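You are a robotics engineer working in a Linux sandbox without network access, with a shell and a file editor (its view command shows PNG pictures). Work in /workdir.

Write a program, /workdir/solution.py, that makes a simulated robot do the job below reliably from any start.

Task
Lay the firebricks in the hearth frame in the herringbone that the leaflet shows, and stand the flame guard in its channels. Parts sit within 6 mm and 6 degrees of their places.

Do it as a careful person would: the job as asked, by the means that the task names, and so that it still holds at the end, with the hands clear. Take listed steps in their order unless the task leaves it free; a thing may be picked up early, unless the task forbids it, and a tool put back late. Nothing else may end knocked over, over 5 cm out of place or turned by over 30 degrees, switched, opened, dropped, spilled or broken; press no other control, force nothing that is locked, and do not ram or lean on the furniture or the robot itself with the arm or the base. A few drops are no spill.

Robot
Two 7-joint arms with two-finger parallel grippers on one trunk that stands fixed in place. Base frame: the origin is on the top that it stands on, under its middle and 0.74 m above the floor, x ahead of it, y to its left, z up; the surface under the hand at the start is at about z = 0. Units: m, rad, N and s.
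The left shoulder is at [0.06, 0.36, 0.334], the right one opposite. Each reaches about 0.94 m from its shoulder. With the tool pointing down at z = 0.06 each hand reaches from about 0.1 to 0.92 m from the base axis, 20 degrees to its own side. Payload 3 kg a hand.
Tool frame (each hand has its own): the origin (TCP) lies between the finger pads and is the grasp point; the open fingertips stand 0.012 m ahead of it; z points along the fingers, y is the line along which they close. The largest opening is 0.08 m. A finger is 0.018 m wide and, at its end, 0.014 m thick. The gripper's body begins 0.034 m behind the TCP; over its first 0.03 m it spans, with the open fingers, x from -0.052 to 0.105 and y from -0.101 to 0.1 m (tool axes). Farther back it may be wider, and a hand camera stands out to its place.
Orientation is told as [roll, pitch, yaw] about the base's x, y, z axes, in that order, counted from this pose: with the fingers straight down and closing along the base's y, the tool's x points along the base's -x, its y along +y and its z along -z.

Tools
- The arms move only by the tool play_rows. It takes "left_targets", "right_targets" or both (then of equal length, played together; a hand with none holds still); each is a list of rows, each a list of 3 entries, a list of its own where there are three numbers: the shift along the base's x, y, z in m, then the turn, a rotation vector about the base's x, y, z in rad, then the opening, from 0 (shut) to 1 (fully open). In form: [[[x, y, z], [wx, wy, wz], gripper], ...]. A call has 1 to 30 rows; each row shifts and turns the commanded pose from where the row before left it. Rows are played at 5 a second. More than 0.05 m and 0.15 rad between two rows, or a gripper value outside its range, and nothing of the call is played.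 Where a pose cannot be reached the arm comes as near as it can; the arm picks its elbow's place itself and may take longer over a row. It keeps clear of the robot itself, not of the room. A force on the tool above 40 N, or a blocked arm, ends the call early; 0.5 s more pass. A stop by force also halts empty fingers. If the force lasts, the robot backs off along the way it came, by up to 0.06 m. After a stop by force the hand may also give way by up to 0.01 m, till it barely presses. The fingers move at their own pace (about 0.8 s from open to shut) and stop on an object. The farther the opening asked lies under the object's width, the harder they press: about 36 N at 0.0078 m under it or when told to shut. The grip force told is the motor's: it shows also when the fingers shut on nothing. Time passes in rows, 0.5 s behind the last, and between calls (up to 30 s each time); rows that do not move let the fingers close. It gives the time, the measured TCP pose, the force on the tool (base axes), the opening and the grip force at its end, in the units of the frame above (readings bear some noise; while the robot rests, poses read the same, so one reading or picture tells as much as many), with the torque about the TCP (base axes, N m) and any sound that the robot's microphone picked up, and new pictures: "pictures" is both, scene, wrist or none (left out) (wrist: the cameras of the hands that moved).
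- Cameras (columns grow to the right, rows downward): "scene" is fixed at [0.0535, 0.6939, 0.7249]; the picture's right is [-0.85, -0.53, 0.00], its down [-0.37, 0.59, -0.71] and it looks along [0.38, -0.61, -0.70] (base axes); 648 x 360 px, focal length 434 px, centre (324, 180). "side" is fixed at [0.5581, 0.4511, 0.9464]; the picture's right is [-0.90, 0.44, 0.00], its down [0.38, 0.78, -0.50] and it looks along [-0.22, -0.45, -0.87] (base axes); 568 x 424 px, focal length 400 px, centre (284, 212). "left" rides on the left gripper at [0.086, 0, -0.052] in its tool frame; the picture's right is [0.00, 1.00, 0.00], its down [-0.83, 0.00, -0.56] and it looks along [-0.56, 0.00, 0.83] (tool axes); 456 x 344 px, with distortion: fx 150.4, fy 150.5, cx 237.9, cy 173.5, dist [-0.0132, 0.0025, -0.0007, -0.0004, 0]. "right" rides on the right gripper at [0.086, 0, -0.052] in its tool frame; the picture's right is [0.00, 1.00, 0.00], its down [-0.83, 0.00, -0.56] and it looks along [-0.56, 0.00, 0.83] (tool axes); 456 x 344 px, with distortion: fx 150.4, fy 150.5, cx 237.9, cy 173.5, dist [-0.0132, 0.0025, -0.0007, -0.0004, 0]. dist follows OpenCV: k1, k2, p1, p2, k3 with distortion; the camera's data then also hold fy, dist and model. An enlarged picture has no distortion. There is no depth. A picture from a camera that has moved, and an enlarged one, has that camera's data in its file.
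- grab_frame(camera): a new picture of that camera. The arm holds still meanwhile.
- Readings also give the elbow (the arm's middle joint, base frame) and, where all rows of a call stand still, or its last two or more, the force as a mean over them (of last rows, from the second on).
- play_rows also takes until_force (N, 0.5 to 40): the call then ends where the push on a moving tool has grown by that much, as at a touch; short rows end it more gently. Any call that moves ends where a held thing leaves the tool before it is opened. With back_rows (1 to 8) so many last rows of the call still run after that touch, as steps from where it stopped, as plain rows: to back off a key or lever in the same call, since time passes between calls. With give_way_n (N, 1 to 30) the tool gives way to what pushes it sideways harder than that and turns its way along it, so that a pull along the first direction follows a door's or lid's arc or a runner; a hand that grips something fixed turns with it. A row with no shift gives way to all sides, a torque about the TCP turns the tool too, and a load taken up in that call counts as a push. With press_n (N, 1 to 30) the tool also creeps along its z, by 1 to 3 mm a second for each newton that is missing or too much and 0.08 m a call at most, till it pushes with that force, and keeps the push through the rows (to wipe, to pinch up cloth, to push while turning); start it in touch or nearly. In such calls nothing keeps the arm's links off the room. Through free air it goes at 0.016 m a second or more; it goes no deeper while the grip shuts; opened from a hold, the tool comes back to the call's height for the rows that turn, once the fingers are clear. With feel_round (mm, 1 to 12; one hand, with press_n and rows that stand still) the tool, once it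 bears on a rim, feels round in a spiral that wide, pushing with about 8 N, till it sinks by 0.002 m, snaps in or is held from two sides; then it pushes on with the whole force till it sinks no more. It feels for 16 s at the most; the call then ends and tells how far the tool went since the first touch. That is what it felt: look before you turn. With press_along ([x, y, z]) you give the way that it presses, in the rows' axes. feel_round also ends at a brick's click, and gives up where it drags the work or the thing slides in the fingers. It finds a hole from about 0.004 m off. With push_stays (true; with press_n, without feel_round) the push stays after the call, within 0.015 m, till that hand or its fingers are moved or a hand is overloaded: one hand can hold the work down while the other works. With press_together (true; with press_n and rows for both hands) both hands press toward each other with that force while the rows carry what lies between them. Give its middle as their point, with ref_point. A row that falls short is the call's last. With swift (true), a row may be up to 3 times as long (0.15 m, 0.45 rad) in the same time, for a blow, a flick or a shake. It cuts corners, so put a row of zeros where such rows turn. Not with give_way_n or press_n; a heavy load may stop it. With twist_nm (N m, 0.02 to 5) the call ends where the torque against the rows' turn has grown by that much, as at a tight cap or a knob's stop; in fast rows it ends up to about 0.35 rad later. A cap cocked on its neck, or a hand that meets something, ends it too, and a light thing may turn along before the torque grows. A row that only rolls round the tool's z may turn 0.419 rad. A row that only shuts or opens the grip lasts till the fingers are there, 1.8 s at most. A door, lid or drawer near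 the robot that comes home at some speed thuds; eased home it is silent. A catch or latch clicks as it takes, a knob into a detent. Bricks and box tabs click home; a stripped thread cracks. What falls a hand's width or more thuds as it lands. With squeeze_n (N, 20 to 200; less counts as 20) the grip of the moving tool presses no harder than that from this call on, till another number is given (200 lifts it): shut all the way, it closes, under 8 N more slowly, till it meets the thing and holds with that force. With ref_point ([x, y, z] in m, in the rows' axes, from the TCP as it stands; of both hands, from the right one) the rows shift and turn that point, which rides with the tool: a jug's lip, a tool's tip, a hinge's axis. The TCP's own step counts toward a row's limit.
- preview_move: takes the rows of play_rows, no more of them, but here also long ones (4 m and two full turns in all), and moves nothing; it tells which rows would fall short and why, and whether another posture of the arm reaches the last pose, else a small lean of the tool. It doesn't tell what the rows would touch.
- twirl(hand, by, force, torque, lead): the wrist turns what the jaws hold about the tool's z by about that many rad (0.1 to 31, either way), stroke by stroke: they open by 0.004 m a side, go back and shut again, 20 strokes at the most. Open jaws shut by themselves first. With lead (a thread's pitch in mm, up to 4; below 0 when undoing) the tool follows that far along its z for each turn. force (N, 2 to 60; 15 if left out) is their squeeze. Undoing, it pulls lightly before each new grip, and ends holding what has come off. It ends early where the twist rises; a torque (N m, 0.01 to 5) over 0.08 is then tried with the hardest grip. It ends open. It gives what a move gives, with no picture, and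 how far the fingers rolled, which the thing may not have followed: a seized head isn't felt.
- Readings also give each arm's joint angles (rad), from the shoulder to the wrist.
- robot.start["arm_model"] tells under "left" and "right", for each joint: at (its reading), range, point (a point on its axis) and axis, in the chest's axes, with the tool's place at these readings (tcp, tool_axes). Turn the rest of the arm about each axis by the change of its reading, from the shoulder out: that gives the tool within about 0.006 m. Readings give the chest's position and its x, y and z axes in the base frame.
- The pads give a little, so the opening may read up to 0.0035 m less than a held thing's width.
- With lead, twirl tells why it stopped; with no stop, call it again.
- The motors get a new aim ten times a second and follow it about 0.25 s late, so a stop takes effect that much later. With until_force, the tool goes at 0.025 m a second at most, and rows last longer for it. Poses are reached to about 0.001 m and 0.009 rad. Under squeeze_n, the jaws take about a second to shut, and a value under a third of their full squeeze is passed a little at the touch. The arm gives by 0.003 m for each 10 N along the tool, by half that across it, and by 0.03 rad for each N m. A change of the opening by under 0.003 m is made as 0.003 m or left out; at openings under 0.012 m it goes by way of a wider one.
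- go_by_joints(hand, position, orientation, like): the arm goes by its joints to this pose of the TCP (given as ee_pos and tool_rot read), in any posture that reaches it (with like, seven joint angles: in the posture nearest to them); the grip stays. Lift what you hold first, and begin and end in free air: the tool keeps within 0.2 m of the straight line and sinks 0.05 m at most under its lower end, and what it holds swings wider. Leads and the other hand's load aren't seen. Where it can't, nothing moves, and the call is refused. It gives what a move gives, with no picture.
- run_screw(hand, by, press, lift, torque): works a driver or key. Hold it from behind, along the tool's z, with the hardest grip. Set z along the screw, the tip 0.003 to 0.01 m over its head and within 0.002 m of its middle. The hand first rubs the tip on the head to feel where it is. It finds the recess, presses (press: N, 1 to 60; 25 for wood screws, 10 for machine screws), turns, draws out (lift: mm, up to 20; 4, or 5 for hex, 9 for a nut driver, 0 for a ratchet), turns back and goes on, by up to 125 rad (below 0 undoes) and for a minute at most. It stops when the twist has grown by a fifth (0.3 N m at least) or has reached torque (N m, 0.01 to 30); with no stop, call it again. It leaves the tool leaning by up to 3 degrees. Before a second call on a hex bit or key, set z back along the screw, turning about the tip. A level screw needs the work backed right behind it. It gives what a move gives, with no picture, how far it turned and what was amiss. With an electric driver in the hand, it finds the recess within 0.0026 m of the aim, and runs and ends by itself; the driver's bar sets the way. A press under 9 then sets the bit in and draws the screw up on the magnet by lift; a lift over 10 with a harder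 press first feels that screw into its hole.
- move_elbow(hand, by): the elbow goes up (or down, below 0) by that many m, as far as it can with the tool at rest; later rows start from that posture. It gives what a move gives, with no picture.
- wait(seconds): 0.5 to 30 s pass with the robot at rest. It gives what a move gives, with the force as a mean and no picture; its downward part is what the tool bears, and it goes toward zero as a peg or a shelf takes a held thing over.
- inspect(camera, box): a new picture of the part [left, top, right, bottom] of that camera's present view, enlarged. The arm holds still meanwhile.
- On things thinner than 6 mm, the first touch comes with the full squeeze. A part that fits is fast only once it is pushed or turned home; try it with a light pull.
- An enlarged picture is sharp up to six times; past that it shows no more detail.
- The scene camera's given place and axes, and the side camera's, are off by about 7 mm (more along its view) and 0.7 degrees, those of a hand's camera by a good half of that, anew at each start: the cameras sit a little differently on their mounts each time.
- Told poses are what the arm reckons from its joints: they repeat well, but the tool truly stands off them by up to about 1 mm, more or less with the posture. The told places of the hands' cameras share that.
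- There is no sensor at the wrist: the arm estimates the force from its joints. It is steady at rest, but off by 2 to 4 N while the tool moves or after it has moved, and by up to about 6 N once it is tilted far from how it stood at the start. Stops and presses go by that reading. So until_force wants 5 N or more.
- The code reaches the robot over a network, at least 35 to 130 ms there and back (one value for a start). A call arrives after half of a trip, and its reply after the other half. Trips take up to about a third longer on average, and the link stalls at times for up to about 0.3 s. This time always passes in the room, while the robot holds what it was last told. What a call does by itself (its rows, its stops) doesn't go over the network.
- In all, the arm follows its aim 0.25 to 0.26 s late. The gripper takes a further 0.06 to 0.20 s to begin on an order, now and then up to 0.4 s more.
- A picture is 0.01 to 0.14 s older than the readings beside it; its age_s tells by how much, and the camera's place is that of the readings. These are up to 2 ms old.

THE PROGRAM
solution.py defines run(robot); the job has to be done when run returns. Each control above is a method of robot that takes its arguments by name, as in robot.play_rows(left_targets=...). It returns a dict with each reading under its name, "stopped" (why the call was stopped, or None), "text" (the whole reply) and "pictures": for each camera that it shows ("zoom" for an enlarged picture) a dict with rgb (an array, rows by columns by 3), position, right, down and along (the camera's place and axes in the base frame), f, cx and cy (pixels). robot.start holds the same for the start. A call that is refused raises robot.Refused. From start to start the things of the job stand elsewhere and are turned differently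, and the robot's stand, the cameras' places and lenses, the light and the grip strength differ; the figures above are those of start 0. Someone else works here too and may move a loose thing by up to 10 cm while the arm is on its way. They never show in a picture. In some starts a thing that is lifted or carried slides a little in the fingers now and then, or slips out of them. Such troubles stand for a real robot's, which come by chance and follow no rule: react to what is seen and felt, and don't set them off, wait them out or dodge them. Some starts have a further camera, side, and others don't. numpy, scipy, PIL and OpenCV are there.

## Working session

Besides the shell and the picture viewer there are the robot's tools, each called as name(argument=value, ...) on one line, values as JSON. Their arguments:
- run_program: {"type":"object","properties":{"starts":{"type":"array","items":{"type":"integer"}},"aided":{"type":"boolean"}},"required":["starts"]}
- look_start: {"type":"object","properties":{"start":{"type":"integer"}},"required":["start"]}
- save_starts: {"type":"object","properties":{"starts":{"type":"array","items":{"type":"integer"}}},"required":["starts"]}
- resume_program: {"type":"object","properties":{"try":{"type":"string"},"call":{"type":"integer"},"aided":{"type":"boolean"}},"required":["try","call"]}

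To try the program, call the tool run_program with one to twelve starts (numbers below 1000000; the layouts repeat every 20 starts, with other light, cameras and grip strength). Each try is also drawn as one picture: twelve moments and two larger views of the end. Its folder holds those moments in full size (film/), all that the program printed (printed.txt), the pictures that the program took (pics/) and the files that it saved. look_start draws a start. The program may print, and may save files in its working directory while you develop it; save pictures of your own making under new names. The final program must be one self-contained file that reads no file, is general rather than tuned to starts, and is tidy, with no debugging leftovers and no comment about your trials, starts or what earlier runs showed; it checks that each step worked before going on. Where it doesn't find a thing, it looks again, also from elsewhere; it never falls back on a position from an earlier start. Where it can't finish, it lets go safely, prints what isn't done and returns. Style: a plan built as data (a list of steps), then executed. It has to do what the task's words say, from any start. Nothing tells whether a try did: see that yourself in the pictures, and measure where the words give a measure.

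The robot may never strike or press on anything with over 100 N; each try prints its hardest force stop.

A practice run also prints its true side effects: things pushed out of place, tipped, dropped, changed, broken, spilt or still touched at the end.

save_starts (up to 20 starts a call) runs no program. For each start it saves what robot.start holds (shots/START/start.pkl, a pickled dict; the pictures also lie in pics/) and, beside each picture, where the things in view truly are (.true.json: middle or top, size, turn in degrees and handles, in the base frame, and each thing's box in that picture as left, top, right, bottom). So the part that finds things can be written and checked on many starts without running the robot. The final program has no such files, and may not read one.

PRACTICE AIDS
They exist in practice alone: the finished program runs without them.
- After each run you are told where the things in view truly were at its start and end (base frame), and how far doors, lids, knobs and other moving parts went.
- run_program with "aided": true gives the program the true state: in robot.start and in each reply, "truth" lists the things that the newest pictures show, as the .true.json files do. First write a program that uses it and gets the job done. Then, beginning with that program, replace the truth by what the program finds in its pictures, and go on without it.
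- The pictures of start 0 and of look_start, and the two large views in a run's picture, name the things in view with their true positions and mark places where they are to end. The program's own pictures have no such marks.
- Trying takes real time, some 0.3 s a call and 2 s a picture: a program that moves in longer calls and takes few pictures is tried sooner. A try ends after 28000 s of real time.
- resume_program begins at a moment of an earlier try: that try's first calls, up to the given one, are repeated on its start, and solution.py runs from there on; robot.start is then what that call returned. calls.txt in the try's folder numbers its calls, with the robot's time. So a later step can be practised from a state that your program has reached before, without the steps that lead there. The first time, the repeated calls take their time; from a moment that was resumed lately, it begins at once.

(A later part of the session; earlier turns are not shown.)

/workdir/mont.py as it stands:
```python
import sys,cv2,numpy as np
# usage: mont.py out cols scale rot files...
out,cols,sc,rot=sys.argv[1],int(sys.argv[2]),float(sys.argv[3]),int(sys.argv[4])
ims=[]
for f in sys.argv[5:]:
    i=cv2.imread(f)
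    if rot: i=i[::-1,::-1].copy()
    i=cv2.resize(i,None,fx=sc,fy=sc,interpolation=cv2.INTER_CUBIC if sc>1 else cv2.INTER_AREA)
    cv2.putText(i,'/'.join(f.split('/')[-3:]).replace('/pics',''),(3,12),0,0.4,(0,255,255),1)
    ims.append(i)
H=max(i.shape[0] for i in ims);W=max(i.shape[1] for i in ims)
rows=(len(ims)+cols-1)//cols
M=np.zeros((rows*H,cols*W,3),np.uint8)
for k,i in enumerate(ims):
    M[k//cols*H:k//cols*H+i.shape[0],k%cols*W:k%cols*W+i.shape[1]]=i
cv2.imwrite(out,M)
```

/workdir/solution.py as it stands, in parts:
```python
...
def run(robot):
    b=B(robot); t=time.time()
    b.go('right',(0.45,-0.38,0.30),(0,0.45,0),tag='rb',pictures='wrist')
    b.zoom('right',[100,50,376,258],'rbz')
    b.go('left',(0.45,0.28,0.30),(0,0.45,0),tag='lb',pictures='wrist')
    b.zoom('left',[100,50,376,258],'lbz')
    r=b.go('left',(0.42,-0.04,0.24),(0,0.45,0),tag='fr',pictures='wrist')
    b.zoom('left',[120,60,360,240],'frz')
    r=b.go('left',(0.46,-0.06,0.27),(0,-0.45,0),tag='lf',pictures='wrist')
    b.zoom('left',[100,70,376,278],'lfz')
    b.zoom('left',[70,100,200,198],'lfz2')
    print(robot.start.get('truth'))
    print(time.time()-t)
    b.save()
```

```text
[{'name': 'hearth frame', 'centre': [0.339, -0.052, 0.015], 'size': [0.259, 0.227, 0.03], 'yaw': 7.0, 'tilt': 0, 'foot_top_z': [0.0, 0.03]}, {'name': 'long firebrick', 'centre': [0.345, -0.431, 0.019], 'size': [0.099, 0.049, 0.022], 'yaw': -90.0, 'tilt': 0, 'foot_top_z': [0.008, 0.03]}, {'name': 'square firebrick', 'centre': [0.43, -0.415, 0.019], 'size': [0.049, 0.049, 0.022], 'yaw': -90.0, 'tilt': 0, 'foot_top_z': [0.008, 0.03]}, {'name': 'long firebrick', 'centre': [0.348, -0.317, 0.019], 'size': [0.099, 0.049, 0.022], 'yaw': 96.0, 'tilt': 0, 'foot_top_z': [0.008, 0.03]}, {'name': 'square firebrick', 'centre':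 [0.43, -0.315, 0.019], 'size': [0.049, 0.049, 0.022], 'yaw': -90.0, 'tilt': 0, 'foot_top_z': [0.008, 0.03]}, {'name': 'long firebrick', 'centre': [0.207, -0.448, 0.018], 'size': [0.099, 0.049, 0.022], 'yaw': 130.0, 'tilt': 8, 'foot_top_z': [0.0, 0.036]}, {'name': 'long firebrick', 'centre': [0.26, -0.299, 0.019], 'size': [0.099, 0.049, 0.022], 'yaw': -90.0, 'tilt': 0, 'foot_top_z': [0.008, 0.03]}, {'name': 'long firebrick', 'centre': [0.524, 0.301, 0.019], 'size': [0.099, 0.049, 0.022], 'yaw': -178.0, 'tilt': 0, 'foot_top_z': [0.008, 0.03]}, {'name': 'long firebrick', 'centre': [0.426, 0.224, 0.019], 'size': [0.099, 0.049, 0.022], 'yaw': 101.0, 'tilt': 0, 'foot_top_z': [0.008, 0.03]}, {'name': 'long firebrick', 'centre': [0.222, 0.192, 0.019], 'size': [0.099, 0.049, 0.022], 'yaw': 169.0, 'tilt': 0, 'foot_top_z': [0.008, 0.03]}, {'name': 'square firebrick', 'centre': [0.54, 0.226, 0.018], 'size': [0.049, 0.049, 0.022], 'yaw': 19.0, 'tilt': 15, 'foot_top_z': [0.0, 0.036]}, {'name': 'square firebrick', 'centre': [0.502, 0.385, 0.019], 'size': [0.049, 0.049, 0.022], 'yaw': -152.0, 'tilt': 0, 'foot_top_z': [0.008, 0.03]}, {'name': 'long firebrick', 'centre': [0.336, 0.339, 0.019], 'size': [0.099, 0.049, 0.022], 'yaw': -66.0, 'tilt': 0, 'foot_top_z': [0.008, 0.03]}, {'name': 'flame guard', 'centre': [0.51, -0.365, 0.038], 'size': [0.22, 0.003, 0.06], 'yaw': -90.0, 'tilt': 0, 'foot_top_z': [0.008, 0.068]}, {'name': 'firebrick hearth leaflet', 'centre': [0.641, -0.05, 0.133], 'size': [0.42, 0.193, 0.265], 'yaw': -90.0, 'tilt': 0, 'foot_top_z': [0.0, 0.265]}, {'name': 'parts board', 'centre': [0.375, -0.365, 0.017], 'size': [0.26, 0.32, 0.034], 'yaw': -90.0, 'tilt': 0, 'foot_top_z': [0.0, 0.034]}]
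8.553095579147339

start 6: the program ran to its end; ended at 9 s after 9 calls; force stops 0; side effects: none; picture: runs/004_start6/film.png
truly, at the start (base frame, m): hearth frame middle [0.338, -0.093, 0.015], turned 170.0 degrees; long firebrick middle [0.325, -0.493, 0.019], turned 49.0 degrees; square firebrick middle [0.418, -0.527, 0.019], turned -71.0 degrees; long firebrick middle [0.337, -0.375, 0.019], turned -96.0 degrees; square firebrick middle [0.445, -0.4, 0.019], turned -171.0 degrees; long firebrick middle [0.239, -0.498, 0.019], turned -96.0 degrees; long firebrick middle [0.237, -0.329, 0.019], turned -71.0 degrees; long firebrick middle [0.334, 0.184, 0.019], turned -92.0 degrees; long firebrick middle [0.423, 0.326, 0.019], turned 154.0 degrees; long firebrick middle [0.214, 0.218, 0.019], turned 174.0 degrees; square firebrick middle [0.427, 0.23, 0.019], turned 96.0 degrees; square firebrick middle [0.516, 0.209, 0.019], turned 46.0 degrees; long firebrick middle [0.272, 0.325, 0.019], turned -92.0 degrees; flame guard middle [0.494, -0.458, 0.038], turned -96.0 degrees; firebrick hearth leaflet middle [0.641, -0.1, 0.133], turned -90.0 degrees; parts board middle [0.36, -0.444, 0.017], turned -96.0 degrees
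truly, at the end (base frame, m): hearth frame middle [0.338, -0.093, 0.015], turned 170.0 degrees; long firebrick middle [0.325, -0.493, 0.019], turned 49.0 degrees; square firebrick middle [0.418, -0.527, 0.019], turned -71.0 degrees; long firebrick middle [0.337, -0.375, 0.019], turned -96.0 degrees; square firebrick middle [0.445, -0.4, 0.019], turned -171.0 degrees; long firebrick middle [0.239, -0.498, 0.019], turned -96.0 degrees; long firebrick middle [0.237, -0.329, 0.019], turned -71.0 degrees; long firebrick middle [0.334, 0.184, 0.019], turned -92.0 degrees; long firebrick middle [0.423, 0.326, 0.019], turned 154.0 degrees; long firebrick middle [0.214, 0.218, 0.019], turned 174.0 degrees; square firebrick middle [0.427, 0.23, 0.019], turned 96.0 degrees; square firebrick middle [0.516, 0.209, 0.019], turned 46.0 degrees; long firebrick middle [0.272, 0.325, 0.019], turned -92.0 degrees; flame guard middle [0.494, -0.458, 0.038], turned -96.0 degrees; firebrick hearth leaflet middle [0.641, -0.1, 0.133], turned -90.0 degrees; parts board middle [0.36, -0.444, 0.017], turned -96.0 degrees
45  0.  ] -> [0.4601, -0.0602, 0.2698] [0.0, -0.45, 0.005] None 8.4 [0.634, 0.07, 0.225, 2.238, -0.63, 0.627, 1.339] [-0.5, 0.4, -0.9] 0.0799
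[{'name': 'hearth frame', 'centre': [0.338, -0.093, 0.015], 'size': [0.259, 0.227, 0.03], 'yaw': 170.0, 'tilt': 0, 'foot_top_z': [0.0, 0.03]}, {'name': 'long firebrick', 'centre': [0.325, -0.493, 0.019], 'size': [0.099, 0.049, 0.022], 'yaw': 49.0, 'tilt': 0, 'foot_top_z': [0.008, 0.03]}, {'name': 'square firebrick', 'centre': [0.418, -0.527, 0.019], 'size': [0.049, 0.049, 0.022], 'yaw': -71.0, 'tilt': 0, 'foot_top_z': [0.008, 0.03]}, {'name': 'long firebrick', 'centre': [0.337, -0.375, 0.019], 'size': [0.099, 0.049, 0.022], 'yaw': -96.0, 'tilt': 0, 'foot_top_z': [0.008, 0.03]}, {'name': 'square firebrick', 'centre': [0.445, -0.4, 0.019], 'size': [0.049, 0.049, 0.022], 'yaw': -171.0, 'tilt': 0, 'foot_top_z': [0.008, 0.03]}, {'name': 'long firebrick', 'centre': [0.239, -0.498, 0.019], 'size': [0.099, 0.049, 0.022], 'yaw': -96.0, 'tilt': 0, 'foot_top_z': [0.008, 0.03]}, {'name': 'long firebrick', 'centre': [0.237, -0.329, 0.019], 'size': [0.099, 0.049, 0.022], 'yaw': -71.0, 'tilt': 0, 'foot_top_z': [0.008, 0.03]}, {'name': 'long firebrick', 'centre': [0.334, 0.184, 0.019], 'size': [0.099, 0.049, 0.022], 'yaw': -92.0, 'tilt': 0, 'foot_top_z': [0.008, 0.03]}, {'name': 'long firebrick', 'centre': [0.423, 0.326, 0.019], 'size': [0.099, 0.049, 0.022], 'yaw': 154.0, 'tilt': 0, 'foot_top_z': [0.008, 0.03]}, {'name': 'long firebrick', 'centre': [0.214, 0.218, 0.019], 'size': [0.099, 0.049, 0.022], 'yaw': 174.0, 'tilt': 0, 'foot_top_z': [0.008, 0.03]}, {'name': 'square firebrick', 'centre': [0.427, 0.23, 0.019], 'size': [0.049, 0.049, 0.022], 'yaw': 96.0, 'tilt': 0, 'foot_top_z': [0.008, 0.03]}, {'name': 'square firebrick', 'centre': [0.516, 0.209, 0.019], 'size': [0.049, 0.049, 0.022], 'yaw': 46.0, 'tilt': 0, 'foot_top_z': [0.008, 0.03]}, {'name': 'long firebrick', 'centre': [0.272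, 0.325, 0.019], 'size': [0.099, 0.049, 0.022], 'yaw': -92.0, 'tilt': 0, 'foot_top_z': [0.008, 0.03]}, {'name': 'flame guard', 'centre': [0.494, -0.458, 0.038], 'size': [0.22, 0.003, 0.06], 'yaw': -96.0, 'tilt': 0, 'foot_top_z': [0.008, 0.068]}, {'name': 'firebrick hearth leaflet', 'centre': [0.641, -0.1, 0.133], 'size': [0.42, 0.193, 0.265], 'yaw': -90.0, 'tilt': 0, 'foot_top_z': [0.0, 0.265]}, {'name': 'parts board', 'centre': [0.36, -0.444, 0.017], 'size': [0.26, 0.32, 0.034], 'yaw': -96.0, 'tilt': 0, 'foot_top_z': [0.0, 0.034]}]
9.835490942001343

start 7: the program ran to its end; ended at 9 s after 9 calls; force stops 0; side effects: none; picture: runs/004_start7/film.png
truly, at the start (base frame, m): hearth frame middle [0.342, -0.042, 0.015], turned 8.0 degrees; long firebrick middle [0.343, -0.442, 0.019], turned -89.0 degrees; square firebrick middle [0.431, -0.473, 0.019], turned 90.0 degrees; long firebrick middle [0.342, -0.311, 0.019], turned -89.0 degrees; square firebrick middle [0.427, -0.326, 0.019], turned -89.0 degrees; long firebrick middle [0.215, -0.471, 0.019], turned -163.0 degrees; long firebrick middle [0.237, -0.277, 0.019], turned -129.0 degrees; long firebrick middle [0.345, 0.199, 0.019], turned -90.0 degrees; long firebrick middle [0.492, 0.391, 0.019], turned -140.0 degrees; long firebrick middle [0.217, 0.217, 0.019], turned -154.0 degrees; square firebrick middle [0.523, 0.208, 0.019], turned 91.0 degrees; square firebrick middle [0.546, 0.29, 0.017], turned 79.0 degrees; long firebrick middle [0.249, 0.325, 0.019], turned -86.0 degrees; flame guard middle [0.507, -0.375, 0.038], turned -89.0 degrees; parts board middle [0.375, 0.265, 0.004], turned -90.0 degrees; parts board middle [0.372, -0.376, 0.017], turned -89.0 degrees
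truly, at the end (base frame, m): hearth frame middle [0.342, -0.042, 0.015], turned 8.0 degrees; long firebrick middle [0.343, -0.442, 0.019], turned -89.0 degrees; square firebrick middle [0.431, -0.473, 0.019], turned 90.0 degrees; long firebrick middle [0.342, -0.311, 0.019], turned -89.0 degrees; square firebrick middle [0.427, -0.326, 0.019], turned -89.0 degrees; long firebrick middle [0.215, -0.471, 0.019], turned -163.0 degrees; long firebrick middle [0.237, -0.277, 0.019], turned -129.0 degrees; long firebrick middle [0.345, 0.199, 0.019], turned -90.0 degrees; long firebrick middle [0.492, 0.391, 0.019], turned -140.0 degrees; long firebrick middle [0.217, 0.217, 0.019], turned -154.0 degrees; square firebrick middle [0.523, 0.208, 0.019], turned 91.0 degrees; square firebrick middle [0.546, 0.29, 0.017], turned 79.0 degrees; long firebrick middle [0.249, 0.325, 0.019], turned -86.0 degrees; flame guard middle [0.507, -0.375, 0.038], turned -89.0 degrees; firebrick hearth leaflet middle [0.641, -0.05, 0.133], turned -90.0 degrees; parts board middle [0.372, -0.376, 0.017], turned -89.0 degrees
.   -0.45  0.  ] -> [0.4602, -0.0598, 0.2702] [-0.004, -0.452, 0.005] None 8.5 [0.6, 0.068, 0.258, 2.241, -0.634, 0.623, 1.34] [-2.2, -0.2, -1.2] 0.08
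[{'name': 'hearth frame', 'centre': [0.342, -0.042, 0.015], 'size': [0.259, 0.227, 0.03], 'yaw': 8.0, 'tilt': 0, 'foot_top_z': [0.0, 0.03]}, {'name': 'long firebrick', 'centre': [0.343, -0.442, 0.019], 'size': [0.099, 0.049, 0.022], 'yaw': -89.0, 'tilt': 0, 'foot_top_z': [0.008, 0.03]}, {'name': 'square firebrick', 'centre': [0.431, -0.473, 0.019], 'size': [0.049, 0.049, 0.022], 'yaw': 90.0, 'tilt': 0, 'foot_top_z': [0.008, 0.03]}, {'name': 'long firebrick', 'centre': [0.342, -0.311, 0.019], 'size': [0.099, 0.049, 0.022], 'yaw': -89.0, 'tilt': 0, 'foot_top_z': [0.008, 0.03]}, {'name': 'square firebrick', 'centre': [0.427, -0.326, 0.019], 'size': [0.049, 0.049, 0.022], 'yaw': -89.0, 'tilt': 0, 'foot_top_z': [0.008, 0.03]}, {'name': 'long firebrick', 'centre': [0.215, -0.471, 0.019], 'size': [0.099, 0.049, 0.022], 'yaw': -163.0, 'tilt': 0, 'foot_top_z': [0.008, 0.03]}, {'name': 'long firebrick', 'centre': [0.237, -0.277, 0.019], 'size': [0.099, 0.049, 0.022], 'yaw': -129.0, 'tilt': 0, 'foot_top_z': [0.008, 0.03]}, {'name': 'long firebrick', 'centre': [0.345, 0.199, 0.019], 'size': [0.099, 0.049, 0.022], 'yaw': -90.0, 'tilt': 0, 'foot_top_z': [0.008, 0.03]}, {'name': 'long firebrick', 'centre': [0.492, 0.391, 0.019], 'size': [0.099, 0.049, 0.022], 'yaw': -140.0, 'tilt': 0, 'foot_top_z': [0.008, 0.03]}, {'name': 'long firebrick', 'centre': [0.217, 0.217, 0.019], 'size': [0.099, 0.049, 0.022], 'yaw': -154.0, 'tilt': 0, 'foot_top_z': [0.008, 0.03]}, {'name': 'square firebrick', 'centre': [0.523, 0.208, 0.019], 'size': [0.049, 0.049, 0.022], 'yaw': 91.0, 'tilt': 0, 'foot_top_z': [0.008, 0.03]}, {'name': 'square firebrick', 'centre': [0.546, 0.29, 0.017], 'size': [0.049, 0.049, 0.022], 'yaw': 79.0, 'tilt': 13, 'foot_top_z': [0.0, 0.034]}, {'name': 'long firebrick', 'centre': [0.249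, 0.325, 0.019], 'size': [0.099, 0.049, 0.022], 'yaw': -86.0, 'tilt': 0, 'foot_top_z': [0.008, 0.03]}, {'name': 'flame guard', 'centre': [0.507, -0.375, 0.038], 'size': [0.22, 0.003, 0.06], 'yaw': -89.0, 'tilt': 0, 'foot_top_z': [0.008, 0.068]}, {'name': 'parts board', 'centre': [0.375, 0.265, 0.004], 'size': [0.26, 0.32, 0.008], 'yaw': -90.0, 'tilt': 0, 'foot_top_z': [0.0, 0.008]}, {'name': 'parts board', 'centre': [0.372, -0.376, 0.017], 'size': [0.26, 0.32, 0.034], 'yaw': -89.0, 'tilt': 0, 'foot_top_z': [0.0, 0.034]}]
8.971682071685791

start 8: the program ran to its end; ended at 9 s after 9 calls; force stops 0; side effects: none; picture: runs/004_start8/film.png
truly, at the start (base frame, m): hearth frame middle [0.35, -0.06, 0.015], turned 98.0 degrees; long firebrick middle [0.353, -0.464, 0.019], turned -26.0 degrees; square firebrick middle [0.449, -0.438, 0.019], turned -73.0 degrees; long firebrick middle [0.325, -0.297, 0.019], turned -87.0 degrees; square firebrick middle [0.411, -0.308, 0.019], turned -87.0 degrees; long firebrick middle [0.215, -0.439, 0.019], turned 139.0 degrees; long firebrick middle [0.24, -0.302, 0.019], turned -87.0 degrees; long firebrick middle [0.226, 0.356, 0.019], turned 62.0 degrees; long firebrick middle [0.544, 0.244, 0.016], turned 123.0 degrees; long firebrick middle [0.241, 0.198, 0.019], turned 34.0 degrees; square firebrick middle [0.349, 0.191, 0.019], turned -148.0 degrees; square firebrick middle [0.48, 0.377, 0.019], turned -61.0 degrees; long firebrick middle [0.331, 0.354, 0.019], turned -92.0 degrees; flame guard middle [0.493, -0.354, 0.038], turned -87.0 degrees; firebrick hearth leaflet middle [0.641, -0.05, 0.133], turned -90.0 degrees; parts board middle [0.359, -0.361, 0.017], turned -87.0 degrees
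truly, at the end (base frame, m): hearth frame middle [0.35, -0.06, 0.015], turned 98.0 degrees; long firebrick middle [0.353, -0.464, 0.019], turned -26.0 degrees; square firebrick middle [0.449, -0.438, 0.019], turned -73.0 degrees; long firebrick middle [0.325, -0.297, 0.019], turned -87.0 degrees; square firebrick middle [0.411, -0.308, 0.019], turned -87.0 degrees; long firebrick middle [0.215, -0.439, 0.019], turned 139.0 degrees; long firebrick middle [0.24, -0.302, 0.019], turned -87.0 degrees; long firebrick middle [0.226, 0.356, 0.019], turned 62.0 degrees; long firebrick middle [0.544, 0.244, 0.016], turned 123.0 degrees; long firebrick middle [0.241, 0.198, 0.019], turned 34.0 degrees; square firebrick middle [0.349, 0.191, 0.019], turned -148.0 degrees; square firebrick middle [0.48, 0.377, 0.019], turned -61.0 degrees; long firebrick middle [0.331, 0.354, 0.019], turned -92.0 degrees; flame guard middle [0.493, -0.354, 0.038], turned -87.0 degrees; firebrick hearth leaflet middle [0.641, -0.05, 0.133], turned -90.0 degrees; parts board middle [0.359, -0.361, 0.017], turned -87.0 degrees
5  0.  ] -> [0.4599, -0.0599, 0.2703] [-0.002, -0.45, 0.005] None 8.4 [0.565, 0.07, 0.295, 2.238, -0.634, 0.628, 1.34] [-0.2, -1.2, -0.3] 0.08
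[{'name': 'hearth frame', 'centre': [0.35, -0.06, 0.015], 'size': [0.259, 0.227, 0.03], 'yaw': 98.0, 'tilt': 0, 'foot_top_z': [0.0, 0.03]}, {'name': 'long firebrick', 'centre': [0.353, -0.464, 0.019], 'size': [0.099, 0.049, 0.022], 'yaw': -26.0, 'tilt': 0, 'foot_top_z': [0.008, 0.03]}, {'name': 'square firebrick', 'centre': [0.449, -0.438, 0.019], 'size': [0.049, 0.049, 0.022], 'yaw': -73.0, 'tilt': 0, 'foot_top_z': [0.008, 0.03]}, {'name': 'long firebrick', 'centre': [0.325, -0.297, 0.019], 'size': [0.099, 0.049, 0.022], 'yaw': -87.0, 'tilt': 0, 'foot_top_z': [0.008, 0.03]}, {'name': 'square firebrick', 'centre': [0.411, -0.308, 0.019], 'size': [0.049, 0.049, 0.022], 'yaw': -87.0, 'tilt': 0, 'foot_top_z': [0.008, 0.03]}, {'name': 'long firebrick', 'centre': [0.215, -0.439, 0.019], 'size': [0.099, 0.049, 0.022], 'yaw': 139.0, 'tilt': 0, 'foot_top_z': [0.008, 0.03]}, {'name': 'long firebrick', 'centre': [0.24, -0.302, 0.019], 'size': [0.099, 0.049, 0.022], 'yaw': -87.0, 'tilt': 0, 'foot_top_z': [0.008, 0.03]}, {'name': 'long firebrick', 'centre': [0.226, 0.356, 0.019], 'size': [0.099, 0.049, 0.022], 'yaw': 62.0, 'tilt': 0, 'foot_top_z': [0.008, 0.03]}, {'name': 'long firebrick', 'centre': [0.544, 0.244, 0.016], 'size': [0.099, 0.049, 0.022], 'yaw': 123.0, 'tilt': 6, 'foot_top_z': [0.0, 0.031]}, {'name': 'long firebrick', 'centre': [0.241, 0.198, 0.019], 'size': [0.099, 0.049, 0.022], 'yaw': 34.0, 'tilt': 0, 'foot_top_z': [0.008, 0.03]}, {'name': 'square firebrick', 'centre': [0.349, 0.191, 0.019], 'size': [0.049, 0.049, 0.022], 'yaw': -148.0, 'tilt': 0, 'foot_top_z': [0.008, 0.03]}, {'name': 'square firebrick', 'centre': [0.48, 0.377, 0.019], 'size': [0.049, 0.049, 0.022], 'yaw': -61.0, 'tilt': 0, 'foot_top_z': [0.008, 0.03]}, {'name': 'long firebrick', 'centre': [0.331,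 0.354, 0.019], 'size': [0.099, 0.049, 0.022], 'yaw': -92.0, 'tilt': 0, 'foot_top_z': [0.008, 0.03]}, {'name': 'flame guard', 'centre': [0.493, -0.354, 0.038], 'size': [0.22, 0.003, 0.06], 'yaw': -87.0, 'tilt': 0, 'foot_top_z': [0.008, 0.068]}, {'name': 'firebrick hearth leaflet', 'centre': [0.641, -0.05, 0.133], 'size': [0.42, 0.193, 0.265], 'yaw': -90.0, 'tilt': 0, 'foot_top_z': [0.0, 0.265]}, {'name': 'parts board', 'centre': [0.359, -0.361, 0.017], 'size': [0.26, 0.32, 0.034], 'yaw': -87.0, 'tilt': 0, 'foot_top_z': [0.0, 0.034]}]
8.65351128578186

start 9: the program ran to its end; ended at 10 s after 9 calls; force stops 0; side effects: none; picture: runs/004_start9/film.png
truly, at the start (base frame, m): hearth frame middle [0.349, 0.064, 0.015], turned -17.0 degrees; long firebrick middle [0.232, -0.391, 0.019], turned -14.0 degrees; square firebrick middle [0.434, -0.351, 0.019], turned 9.0 degrees; long firebrick middle [0.368, -0.225, 0.019], turned 33.0 degrees; square firebrick middle [0.342, -0.352, 0.019], turned -58.0 degrees; long firebrick middle [0.223, -0.308, 0.019], turned 0.0 degrees; long firebrick middle [0.203, -0.16, 0.018], turned -5.0 degrees; long firebrick middle [0.345, 0.299, 0.019], turned -90.0 degrees; long firebrick middle [0.345, 0.431, 0.019], turned -90.0 degrees; long firebrick middle [0.207, 0.282, 0.018], turned -126.0 degrees; square firebrick middle [0.21, 0.402, 0.018], turned -40.0 degrees; square firebrick middle [0.529, 0.399, 0.019], turned 156.0 degrees; long firebrick middle [0.434, 0.506, 0.018], turned -113.0 degrees; flame guard middle [0.51, -0.265, 0.038], turned -90.0 degrees; firebrick hearth leaflet middle [0.641, 0.05, 0.133], turned -90.0 degrees; parts board middle [0.375, 0.365, 0.004], turned -90.0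 degrees
truly, at the end (base frame, m): hearth frame middle [0.349, 0.064, 0.015], turned -17.0 degrees; long firebrick middle [0.232, -0.391, 0.019], turned -14.0 degrees; square firebrick middle [0.434, -0.351, 0.019], turned 9.0 degrees; long firebrick middle [0.368, -0.225, 0.019], turned 33.0 degrees; square firebrick middle [0.342, -0.352, 0.019], turned -58.0 degrees; long firebrick middle [0.223, -0.308, 0.019], turned 0.0 degrees; long firebrick middle [0.203, -0.16, 0.018], turned -5.0 degrees; long firebrick middle [0.345, 0.299, 0.019], turned -90.0 degrees; long firebrick middle [0.345, 0.431, 0.019], turned -90.0 degrees; long firebrick middle [0.207, 0.282, 0.018], turned -126.0 degrees; square firebrick middle [0.21, 0.402, 0.018], turned -40.0 degrees; square firebrick middle [0.529, 0.399, 0.019], turned 156.0 degrees; long firebrick middle [0.434, 0.506, 0.018], turned -113.0 degrees; flame guard middle [0.51, -0.265, 0.038], turned -90.0 degrees; firebrick hearth leaflet middle [0.641, 0.05, 0.133], turned -90.0 degrees; parts board middle [0.375, -0.265, 0.017], turned -90.0 degrees
 -0.45  0.  ] -> [0.46, -0.059, 0.2706] [0.002, -0.452, -0.002] None 9.7 [0.538, 0.068, 0.321, 2.241, -0.639, 0.627, 1.337] [0.0, -0.1, -0.3] 0.08
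[{'name': 'hearth frame', 'centre': [0.349, 0.064, 0.015], 'size': [0.259, 0.227, 0.03], 'yaw': -17.0, 'tilt': 0, 'foot_top_z': [0.0, 0.03]}, {'name': 'long firebrick', 'centre': [0.232, -0.391, 0.019], 'size': [0.099, 0.049, 0.022], 'yaw': -14.0, 'tilt': 0, 'foot_top_z': [0.008, 0.03]}, {'name': 'square firebrick', 'centre': [0.434, -0.351, 0.019], 'size': [0.049, 0.049, 0.022], 'yaw': 9.0, 'tilt': 0, 'foot_top_z': [0.008, 0.03]}, {'name': 'long firebrick', 'centre': [0.368, -0.225, 0.019], 'size': [0.099, 0.049, 0.022], 'yaw': 33.0, 'tilt': 0, 'foot_top_z': [0.008, 0.03]}, {'name': 'square firebrick', 'centre': [0.342, -0.352, 0.019], 'size': [0.049, 0.049, 0.022], 'yaw': -58.0, 'tilt': 0, 'foot_top_z': [0.008, 0.03]}, {'name': 'long firebrick', 'centre': [0.223, -0.308, 0.019], 'size': [0.099, 0.049, 0.022], 'yaw': 0.0, 'tilt': 0, 'foot_top_z': [0.008, 0.03]}, {'name': 'long firebrick', 'centre': [0.203, -0.16, 0.018], 'size': [0.099, 0.049, 0.022], 'yaw': -5.0, 'tilt': 8, 'foot_top_z': [0.0, 0.035]}, {'name': 'long firebrick', 'centre': [0.345, 0.299, 0.019], 'size': [0.099, 0.049, 0.022], 'yaw': -90.0, 'tilt': 0, 'foot_top_z': [0.008, 0.03]}, {'name': 'long firebrick', 'centre': [0.345, 0.431, 0.019], 'size': [0.099, 0.049, 0.022], 'yaw': -90.0, 'tilt': 0, 'foot_top_z': [0.008, 0.03]}, {'name': 'long firebrick', 'centre': [0.207, 0.282, 0.018], 'size': [0.099, 0.049, 0.022], 'yaw': -126.0, 'tilt': 9, 'foot_top_z': [0.0, 0.036]}, {'name': 'square firebrick', 'centre': [0.21, 0.402, 0.018], 'size': [0.049, 0.049, 0.022], 'yaw': -40.0, 'tilt': 13, 'foot_top_z': [0.0, 0.037]}, {'name': 'square firebrick', 'centre': [0.529, 0.399, 0.019], 'size': [0.049, 0.049, 0.022], 'yaw': 156.0, 'tilt': 0, 'foot_top_z': [0.008, 0.03]}, {'name': 'long firebrick', 'centre': [0.434, 0.506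, 0.018], 'size': [0.099, 0.049, 0.022], 'yaw': -113.0, 'tilt': 7, 'foot_top_z': [0.0, 0.036]}, {'name': 'flame guard', 'centre': [0.51, -0.265, 0.038], 'size': [0.22, 0.003, 0.06], 'yaw': -90.0, 'tilt': 0, 'foot_top_z': [0.008, 0.068]}, {'name': 'firebrick hearth leaflet', 'centre': [0.641, 0.05, 0.133], 'size': [0.42, 0.193, 0.265], 'yaw': -90.0, 'tilt': 0, 'foot_top_z': [0.0, 0.265]}, {'name': 'parts board', 'centre': [0.375, 0.365, 0.004], 'size': [0.26, 0.32, 0.008], 'yaw': -90.0, 'tilt': 0, 'foot_top_z': [0.0, 0.008]}]
11.320001125335693

start 10: the program ran to its end; ended at 9 s after 9 calls; force stops 0; side effects: none; picture: runs/004_start10/film.png
truly, at the start (base frame, m): hearth frame middle [0.327, -0.034, 0.015], turned -176.0 degrees; long firebrick middle [0.342, -0.417, 0.019], turned 94.0 degrees; square firebrick middle [0.434, -0.484, 0.019], turned 44.0 degrees; long firebrick middle [0.345, -0.299, 0.019], turned -90.0 degrees; square firebrick middle [0.221, -0.371, 0.019], turned -37.0 degrees; long firebrick middle [0.229, -0.501, 0.018], turned -120.0 degrees; long firebrick middle [0.205, -0.227, 0.017], turned 134.0 degrees; long firebrick middle [0.345, 0.199, 0.019], turned -90.0 degrees; long firebrick middle [0.303, 0.329, 0.019], turned 41.0 degrees; long firebrick middle [0.211, 0.206, 0.019], turned 44.0 degrees; square firebrick middle [0.546, 0.219, 0.017], turned -138.0 degrees; square firebrick middle [0.432, 0.25, 0.019], turned 83.0 degrees; long firebrick middle [0.507, 0.364, 0.019], turned 88.0 degrees; flame guard middle [0.51, -0.365, 0.038], turned -90.0 degrees; firebrick hearth leaflet middle [0.641, -0.05, 0.133], turned -90.0 degrees; parts board middle [0.375, 0.265, 0.004], turned -90.0 degrees
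truly, at the end (base frame, m): hearth frame middle [0.327, -0.034, 0.015], turned -176.0 degrees; long firebrick middle [0.342, -0.417, 0.019], turned 94.0 degrees; square firebrick middle [0.434, -0.484, 0.019], turned 44.0 degrees; long firebrick middle [0.345, -0.299, 0.019], turned -90.0 degrees; square firebrick middle [0.221, -0.371, 0.019], turned -37.0 degrees; long firebrick middle [0.229, -0.501, 0.018], turned -120.0 degrees; long firebrick middle [0.205, -0.227, 0.017], turned 134.0 degrees; long firebrick middle [0.345, 0.199, 0.019], turned -90.0 degrees; long firebrick middle [0.303, 0.329, 0.019], turned 41.0 degrees; long firebrick middle [0.211, 0.206, 0.019], turned 44.0 degrees; square firebrick middle [0.546, 0.219, 0.017], turned -138.0 degrees; square firebrick middle [0.432, 0.25, 0.019], turned 83.0 degrees; long firebrick middle [0.507, 0.364, 0.019], turned 88.0 degrees; flame guard middle [0.51, -0.365, 0.038], turned -90.0 degrees; firebrick hearth leaflet middle [0.641, -0.05, 0.133], turned -90.0 degrees; parts board middle [0.375, -0.365, 0.017], turned -90.0 degrees
[ 0.   -0.45  0.  ] -> [0.4601, -0.06, 0.2695] [0.0, -0.454, 0.0] None 8.6 [0.639, 0.068, 0.22, 2.241, -0.634, 0.621, 1.339] [-1.2, 0.7, 0.7] 0.0799
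[{'name': 'hearth frame', 'centre': [0.327, -0.034, 0.015], 'size': [0.259, 0.227, 0.03], 'yaw': -176.0, 'tilt': 0, 'foot_top_z': [0.0, 0.03]}, {'name': 'long firebrick', 'centre': [0.342, -0.417, 0.019], 'size': [0.099, 0.049, 0.022], 'yaw': 94.0, 'tilt': 0, 'foot_top_z': [0.008, 0.03]}, {'name': 'square firebrick', 'centre': [0.434, -0.484, 0.019], 'size': [0.049, 0.049, 0.022], 'yaw': 44.0, 'tilt': 0, 'foot_top_z': [0.008, 0.03]}, {'name': 'long firebrick', 'centre': [0.345, -0.299, 0.019], 'size': [0.099, 0.049, 0.022], 'yaw': -90.0, 'tilt': 0, 'foot_top_z': [0.008, 0.03]}, {'name': 'square firebrick', 'centre': [0.221, -0.371, 0.019], 'size': [0.049, 0.049, 0.022], 'yaw': -37.0, 'tilt': 0, 'foot_top_z': [0.008, 0.03]}, {'name': 'long firebrick', 'centre': [0.229, -0.501, 0.018], 'size': [0.099, 0.049, 0.022], 'yaw': -120.0, 'tilt': 8, 'foot_top_z': [0.0, 0.037]}, {'name': 'long firebrick', 'centre': [0.205, -0.227, 0.017], 'size': [0.099, 0.049, 0.022], 'yaw': 134.0, 'tilt': 8, 'foot_top_z': [0.0, 0.035]}, {'name': 'long firebrick', 'centre': [0.345, 0.199, 0.019], 'size': [0.099, 0.049, 0.022], 'yaw': -90.0, 'tilt': 0, 'foot_top_z': [0.008, 0.03]}, {'name': 'long firebrick', 'centre': [0.303, 0.329, 0.019], 'size': [0.099, 0.049, 0.022], 'yaw': 41.0, 'tilt': 0, 'foot_top_z': [0.008, 0.03]}, {'name': 'long firebrick', 'centre': [0.211, 0.206, 0.019], 'size': [0.099, 0.049, 0.022], 'yaw': 44.0, 'tilt': 9, 'foot_top_z': [0.0, 0.037]}, {'name': 'square firebrick', 'centre': [0.546, 0.219, 0.017], 'size': [0.049, 0.049, 0.022], 'yaw': -138.0, 'tilt': 11, 'foot_top_z': [0.0, 0.034]}, {'name': 'square firebrick', 'centre': [0.432, 0.25, 0.019], 'size': [0.049, 0.049, 0.022], 'yaw': 83.0, 'tilt': 0, 'foot_top_z': [0.008, 0.03]}, {'name': 'long firebrick', 'centre': [0.507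, 0.364, 0.019], 'size': [0.099, 0.049, 0.022], 'yaw': 88.0, 'tilt': 0, 'foot_top_z': [0.008, 0.03]}, {'name': 'flame guard', 'centre': [0.51, -0.365, 0.038], 'size': [0.22, 0.003, 0.06], 'yaw': -90.0, 'tilt': 0, 'foot_top_z': [0.008, 0.068]}, {'name': 'firebrick hearth leaflet', 'centre': [0.641, -0.05, 0.133], 'size': [0.42, 0.193, 0.265], 'yaw': -90.0, 'tilt': 0, 'foot_top_z': [0.0, 0.265]}, {'name': 'parts board', 'centre': [0.375, 0.265, 0.004], 'size': [0.26, 0.32, 0.008], 'yaw': -90.0, 'tilt': 0, 'foot_top_z': [0.0, 0.008]}]
9.6474609375
```

```bash
cd /workdir; ls runs; cat runs/*_start2/printed.txt | cut -c1-600
```

```text
002_start1
003_start0
004_start1
004_start10
004_start2
004_start3
004_start4
004_start5
004_start6
004_start7
004_start8
004_start9
right [ 0.45 -0.38  0.3 ] [0.   0.45 0.  ] -> [0.4497, -0.3796, 0.3006] [0.004, 0.446, 0.005] None 1.6 [-0.01, -0.161, -0.031, 2.292, -0.021, 1.457, -0.037] [0.6, -2.3, -0.4] 0.0801
left [0.45 0.28 0.3 ] [0.   0.45 0.  ] -> [0.449, 0.2802, 0.3002] [-0.005, 0.452, -0.003] None 3.6 [0.269, -0.141, -0.099, 2.272, 0.065, 1.456, 0.148] [0.1, -3.6, 1.4] 0.0801
left [ 0.42 -0.04  0.24] [0.   0.45 0.  ] -> [0.4205, -0.0402, 0.2393] [0.003, 0.452, 0.0] None 6.3 [0.553, 0.271, 0.199, 1.939, 0.258, 1.288, 0.635] [0.9, -0.4, 2.3] 0.0801
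left [ 0.46 -0.06  0.27] [ 0.   -0.45  0.  ] -> [0.4598, -0.0602, 0.2707] [0.004, -0.454, 0.0] None 8.5 [0.707, 0.066, 0.154, 2.239, -0.627, 0.625, 1.335] [0.9, -0.3, 2.9] 0.0801
[{'name': 'hearth frame', 'centre': [0.34, -0.091, 0.015], 'size': [0.259, 0.227, 0.03], 'yaw': 6.0, 'tilt': 0, 'foot_top_z': [0.0, 0.03]}, {'name': 'long firebrick', 'centre': [0.328, -0.476, 0.019], 'size': [0.099, 0.049, 0.022], 'yaw': -83.0, 'tilt': 0, 'foot_top_z': [0.008, 0.03]}, {'name': 'square firebrick', 'centre': [0.441, -0.468, 0.019], 'size': [0.049, 0.049, 0.022], 'yaw': 164.0, 'tilt': 0, 'foot_top_z': [0.008, 0.03]}, {'name': 'long firebrick', 'centre': [0.313, -0.345, 0.019], 'size': [0.099, 0.049, 0.022], 'yaw': -83.0, 'tilt': 0, 'foot_top_z': [0.008, 0.03]}, {'name': 'square 
9.022063970565796
```

```bash
cd /workdir; ls runs/004_start1 runs/004_start1/pics | head -30; python3 mont.py tmp/m.png 4 0.8 1 $(for s in 1 2 3 4 5 6 7 8 9 10; do echo runs/004_start$s/pics/008_zoom.png; done)
```

```text
runs/004_start1:
calls.txt
film
film.png
log.pkl
pics
printed.txt
solution.py

runs/004_start1/pics:
000_left.json
000_left.png
000_right.json
000_right.png
000_scene.json
000_scene.png
000_side.json
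000_side.png
001_right.json
001_right.png
002_zoom.json
002_zoom.png
003_left.json
003_left.png
004_zoom.json
004_zoom.png
005_left.json
005_left.png
007_zoom.json
007_zoom.png[ WARN:0@0.012] global loadsave.cpp:275 findDecoder imread_('runs/004_start1/pics/008_zoom.png'): can't open/read file: check file path/integrity
Traceback (most recent call last):
  File "/workdir/mont.py", line 7, in <module>
    if rot: i=i[::-1,::-1].copy()
              ~^^^^^^^^^^^
TypeError: 'NoneType' object is not subscriptable
```

View /workdir/tmp/m.png

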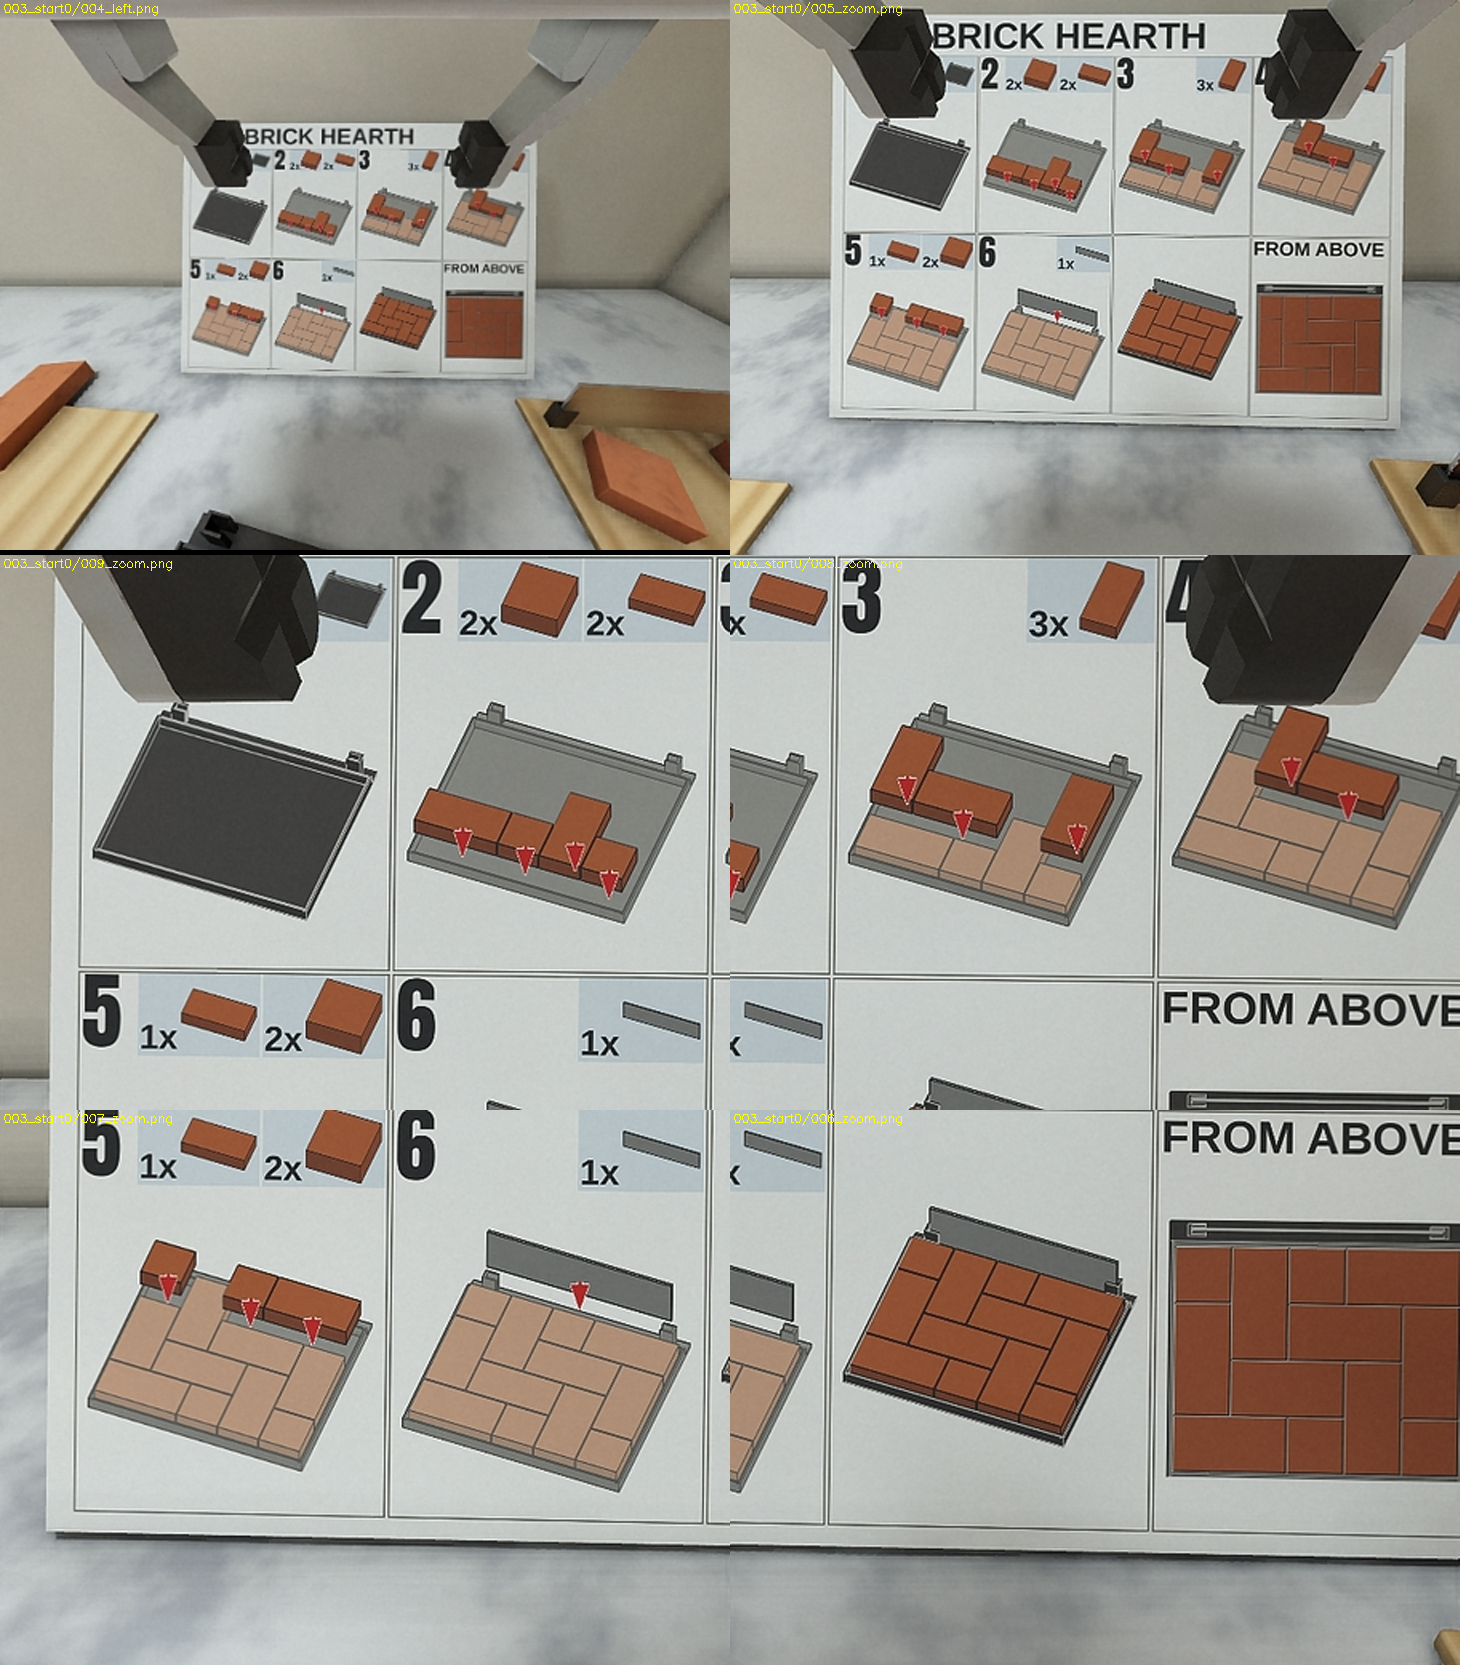

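```bash
cd /workdir; cat > dv.py <<'EOF'
import pickle,glob,cv2,numpy as np
def load(run): return pickle.load(open(f'{run}/log.pkl','rb'))
def pics(log,tag): return [p for t,r in log if t==tag for p in r.get('pictures',{}).values()]
def mont(ims,cols,sc=1.0,out='tmp/m.png',rot=False,labels=None):
    o=[]
    for k,i in enumerate(ims):
        if i.ndim==2: i=np.dstack([i]*3)
        i=np.clip(i,0,255).astype(np.uint8)[...,::-1]
        if rot: i=i[::-1,::-1]
        i=cv2.resize(np.ascontiguousarray(i),None,fx=sc,fy=sc,interpolation=cv2.INTER_CUBIC if sc>1 else cv2.INTER_AREA)
        if labels: cv2.putText(i,str(labels[k]),(3,12),0,0.45,(0,255,255),1)
        o.append(i)
    H=max(i.shape[0] for i in o);W=max(i.shape[1] for i in o)
    M=np.zeros(((len(o)+cols-1)//cols*H,cols*W,3),np.uint8)
    for k,i in enumerate(o): M[k//cols*H:k//cols*H+i.shape[0],k%cols*W:k%cols*W+i.shape[1]]=i
    cv2.imwrite(out,M)
EOF
python3 -c "
from dv import *
mont([pics(load(f'runs/004_start{s}'),'lfz')[0]['rgb'][60:,:] for s in range(1,11)],4,0.8,rot=True,labels=range(1,11))"
```

```text
(no output)
```

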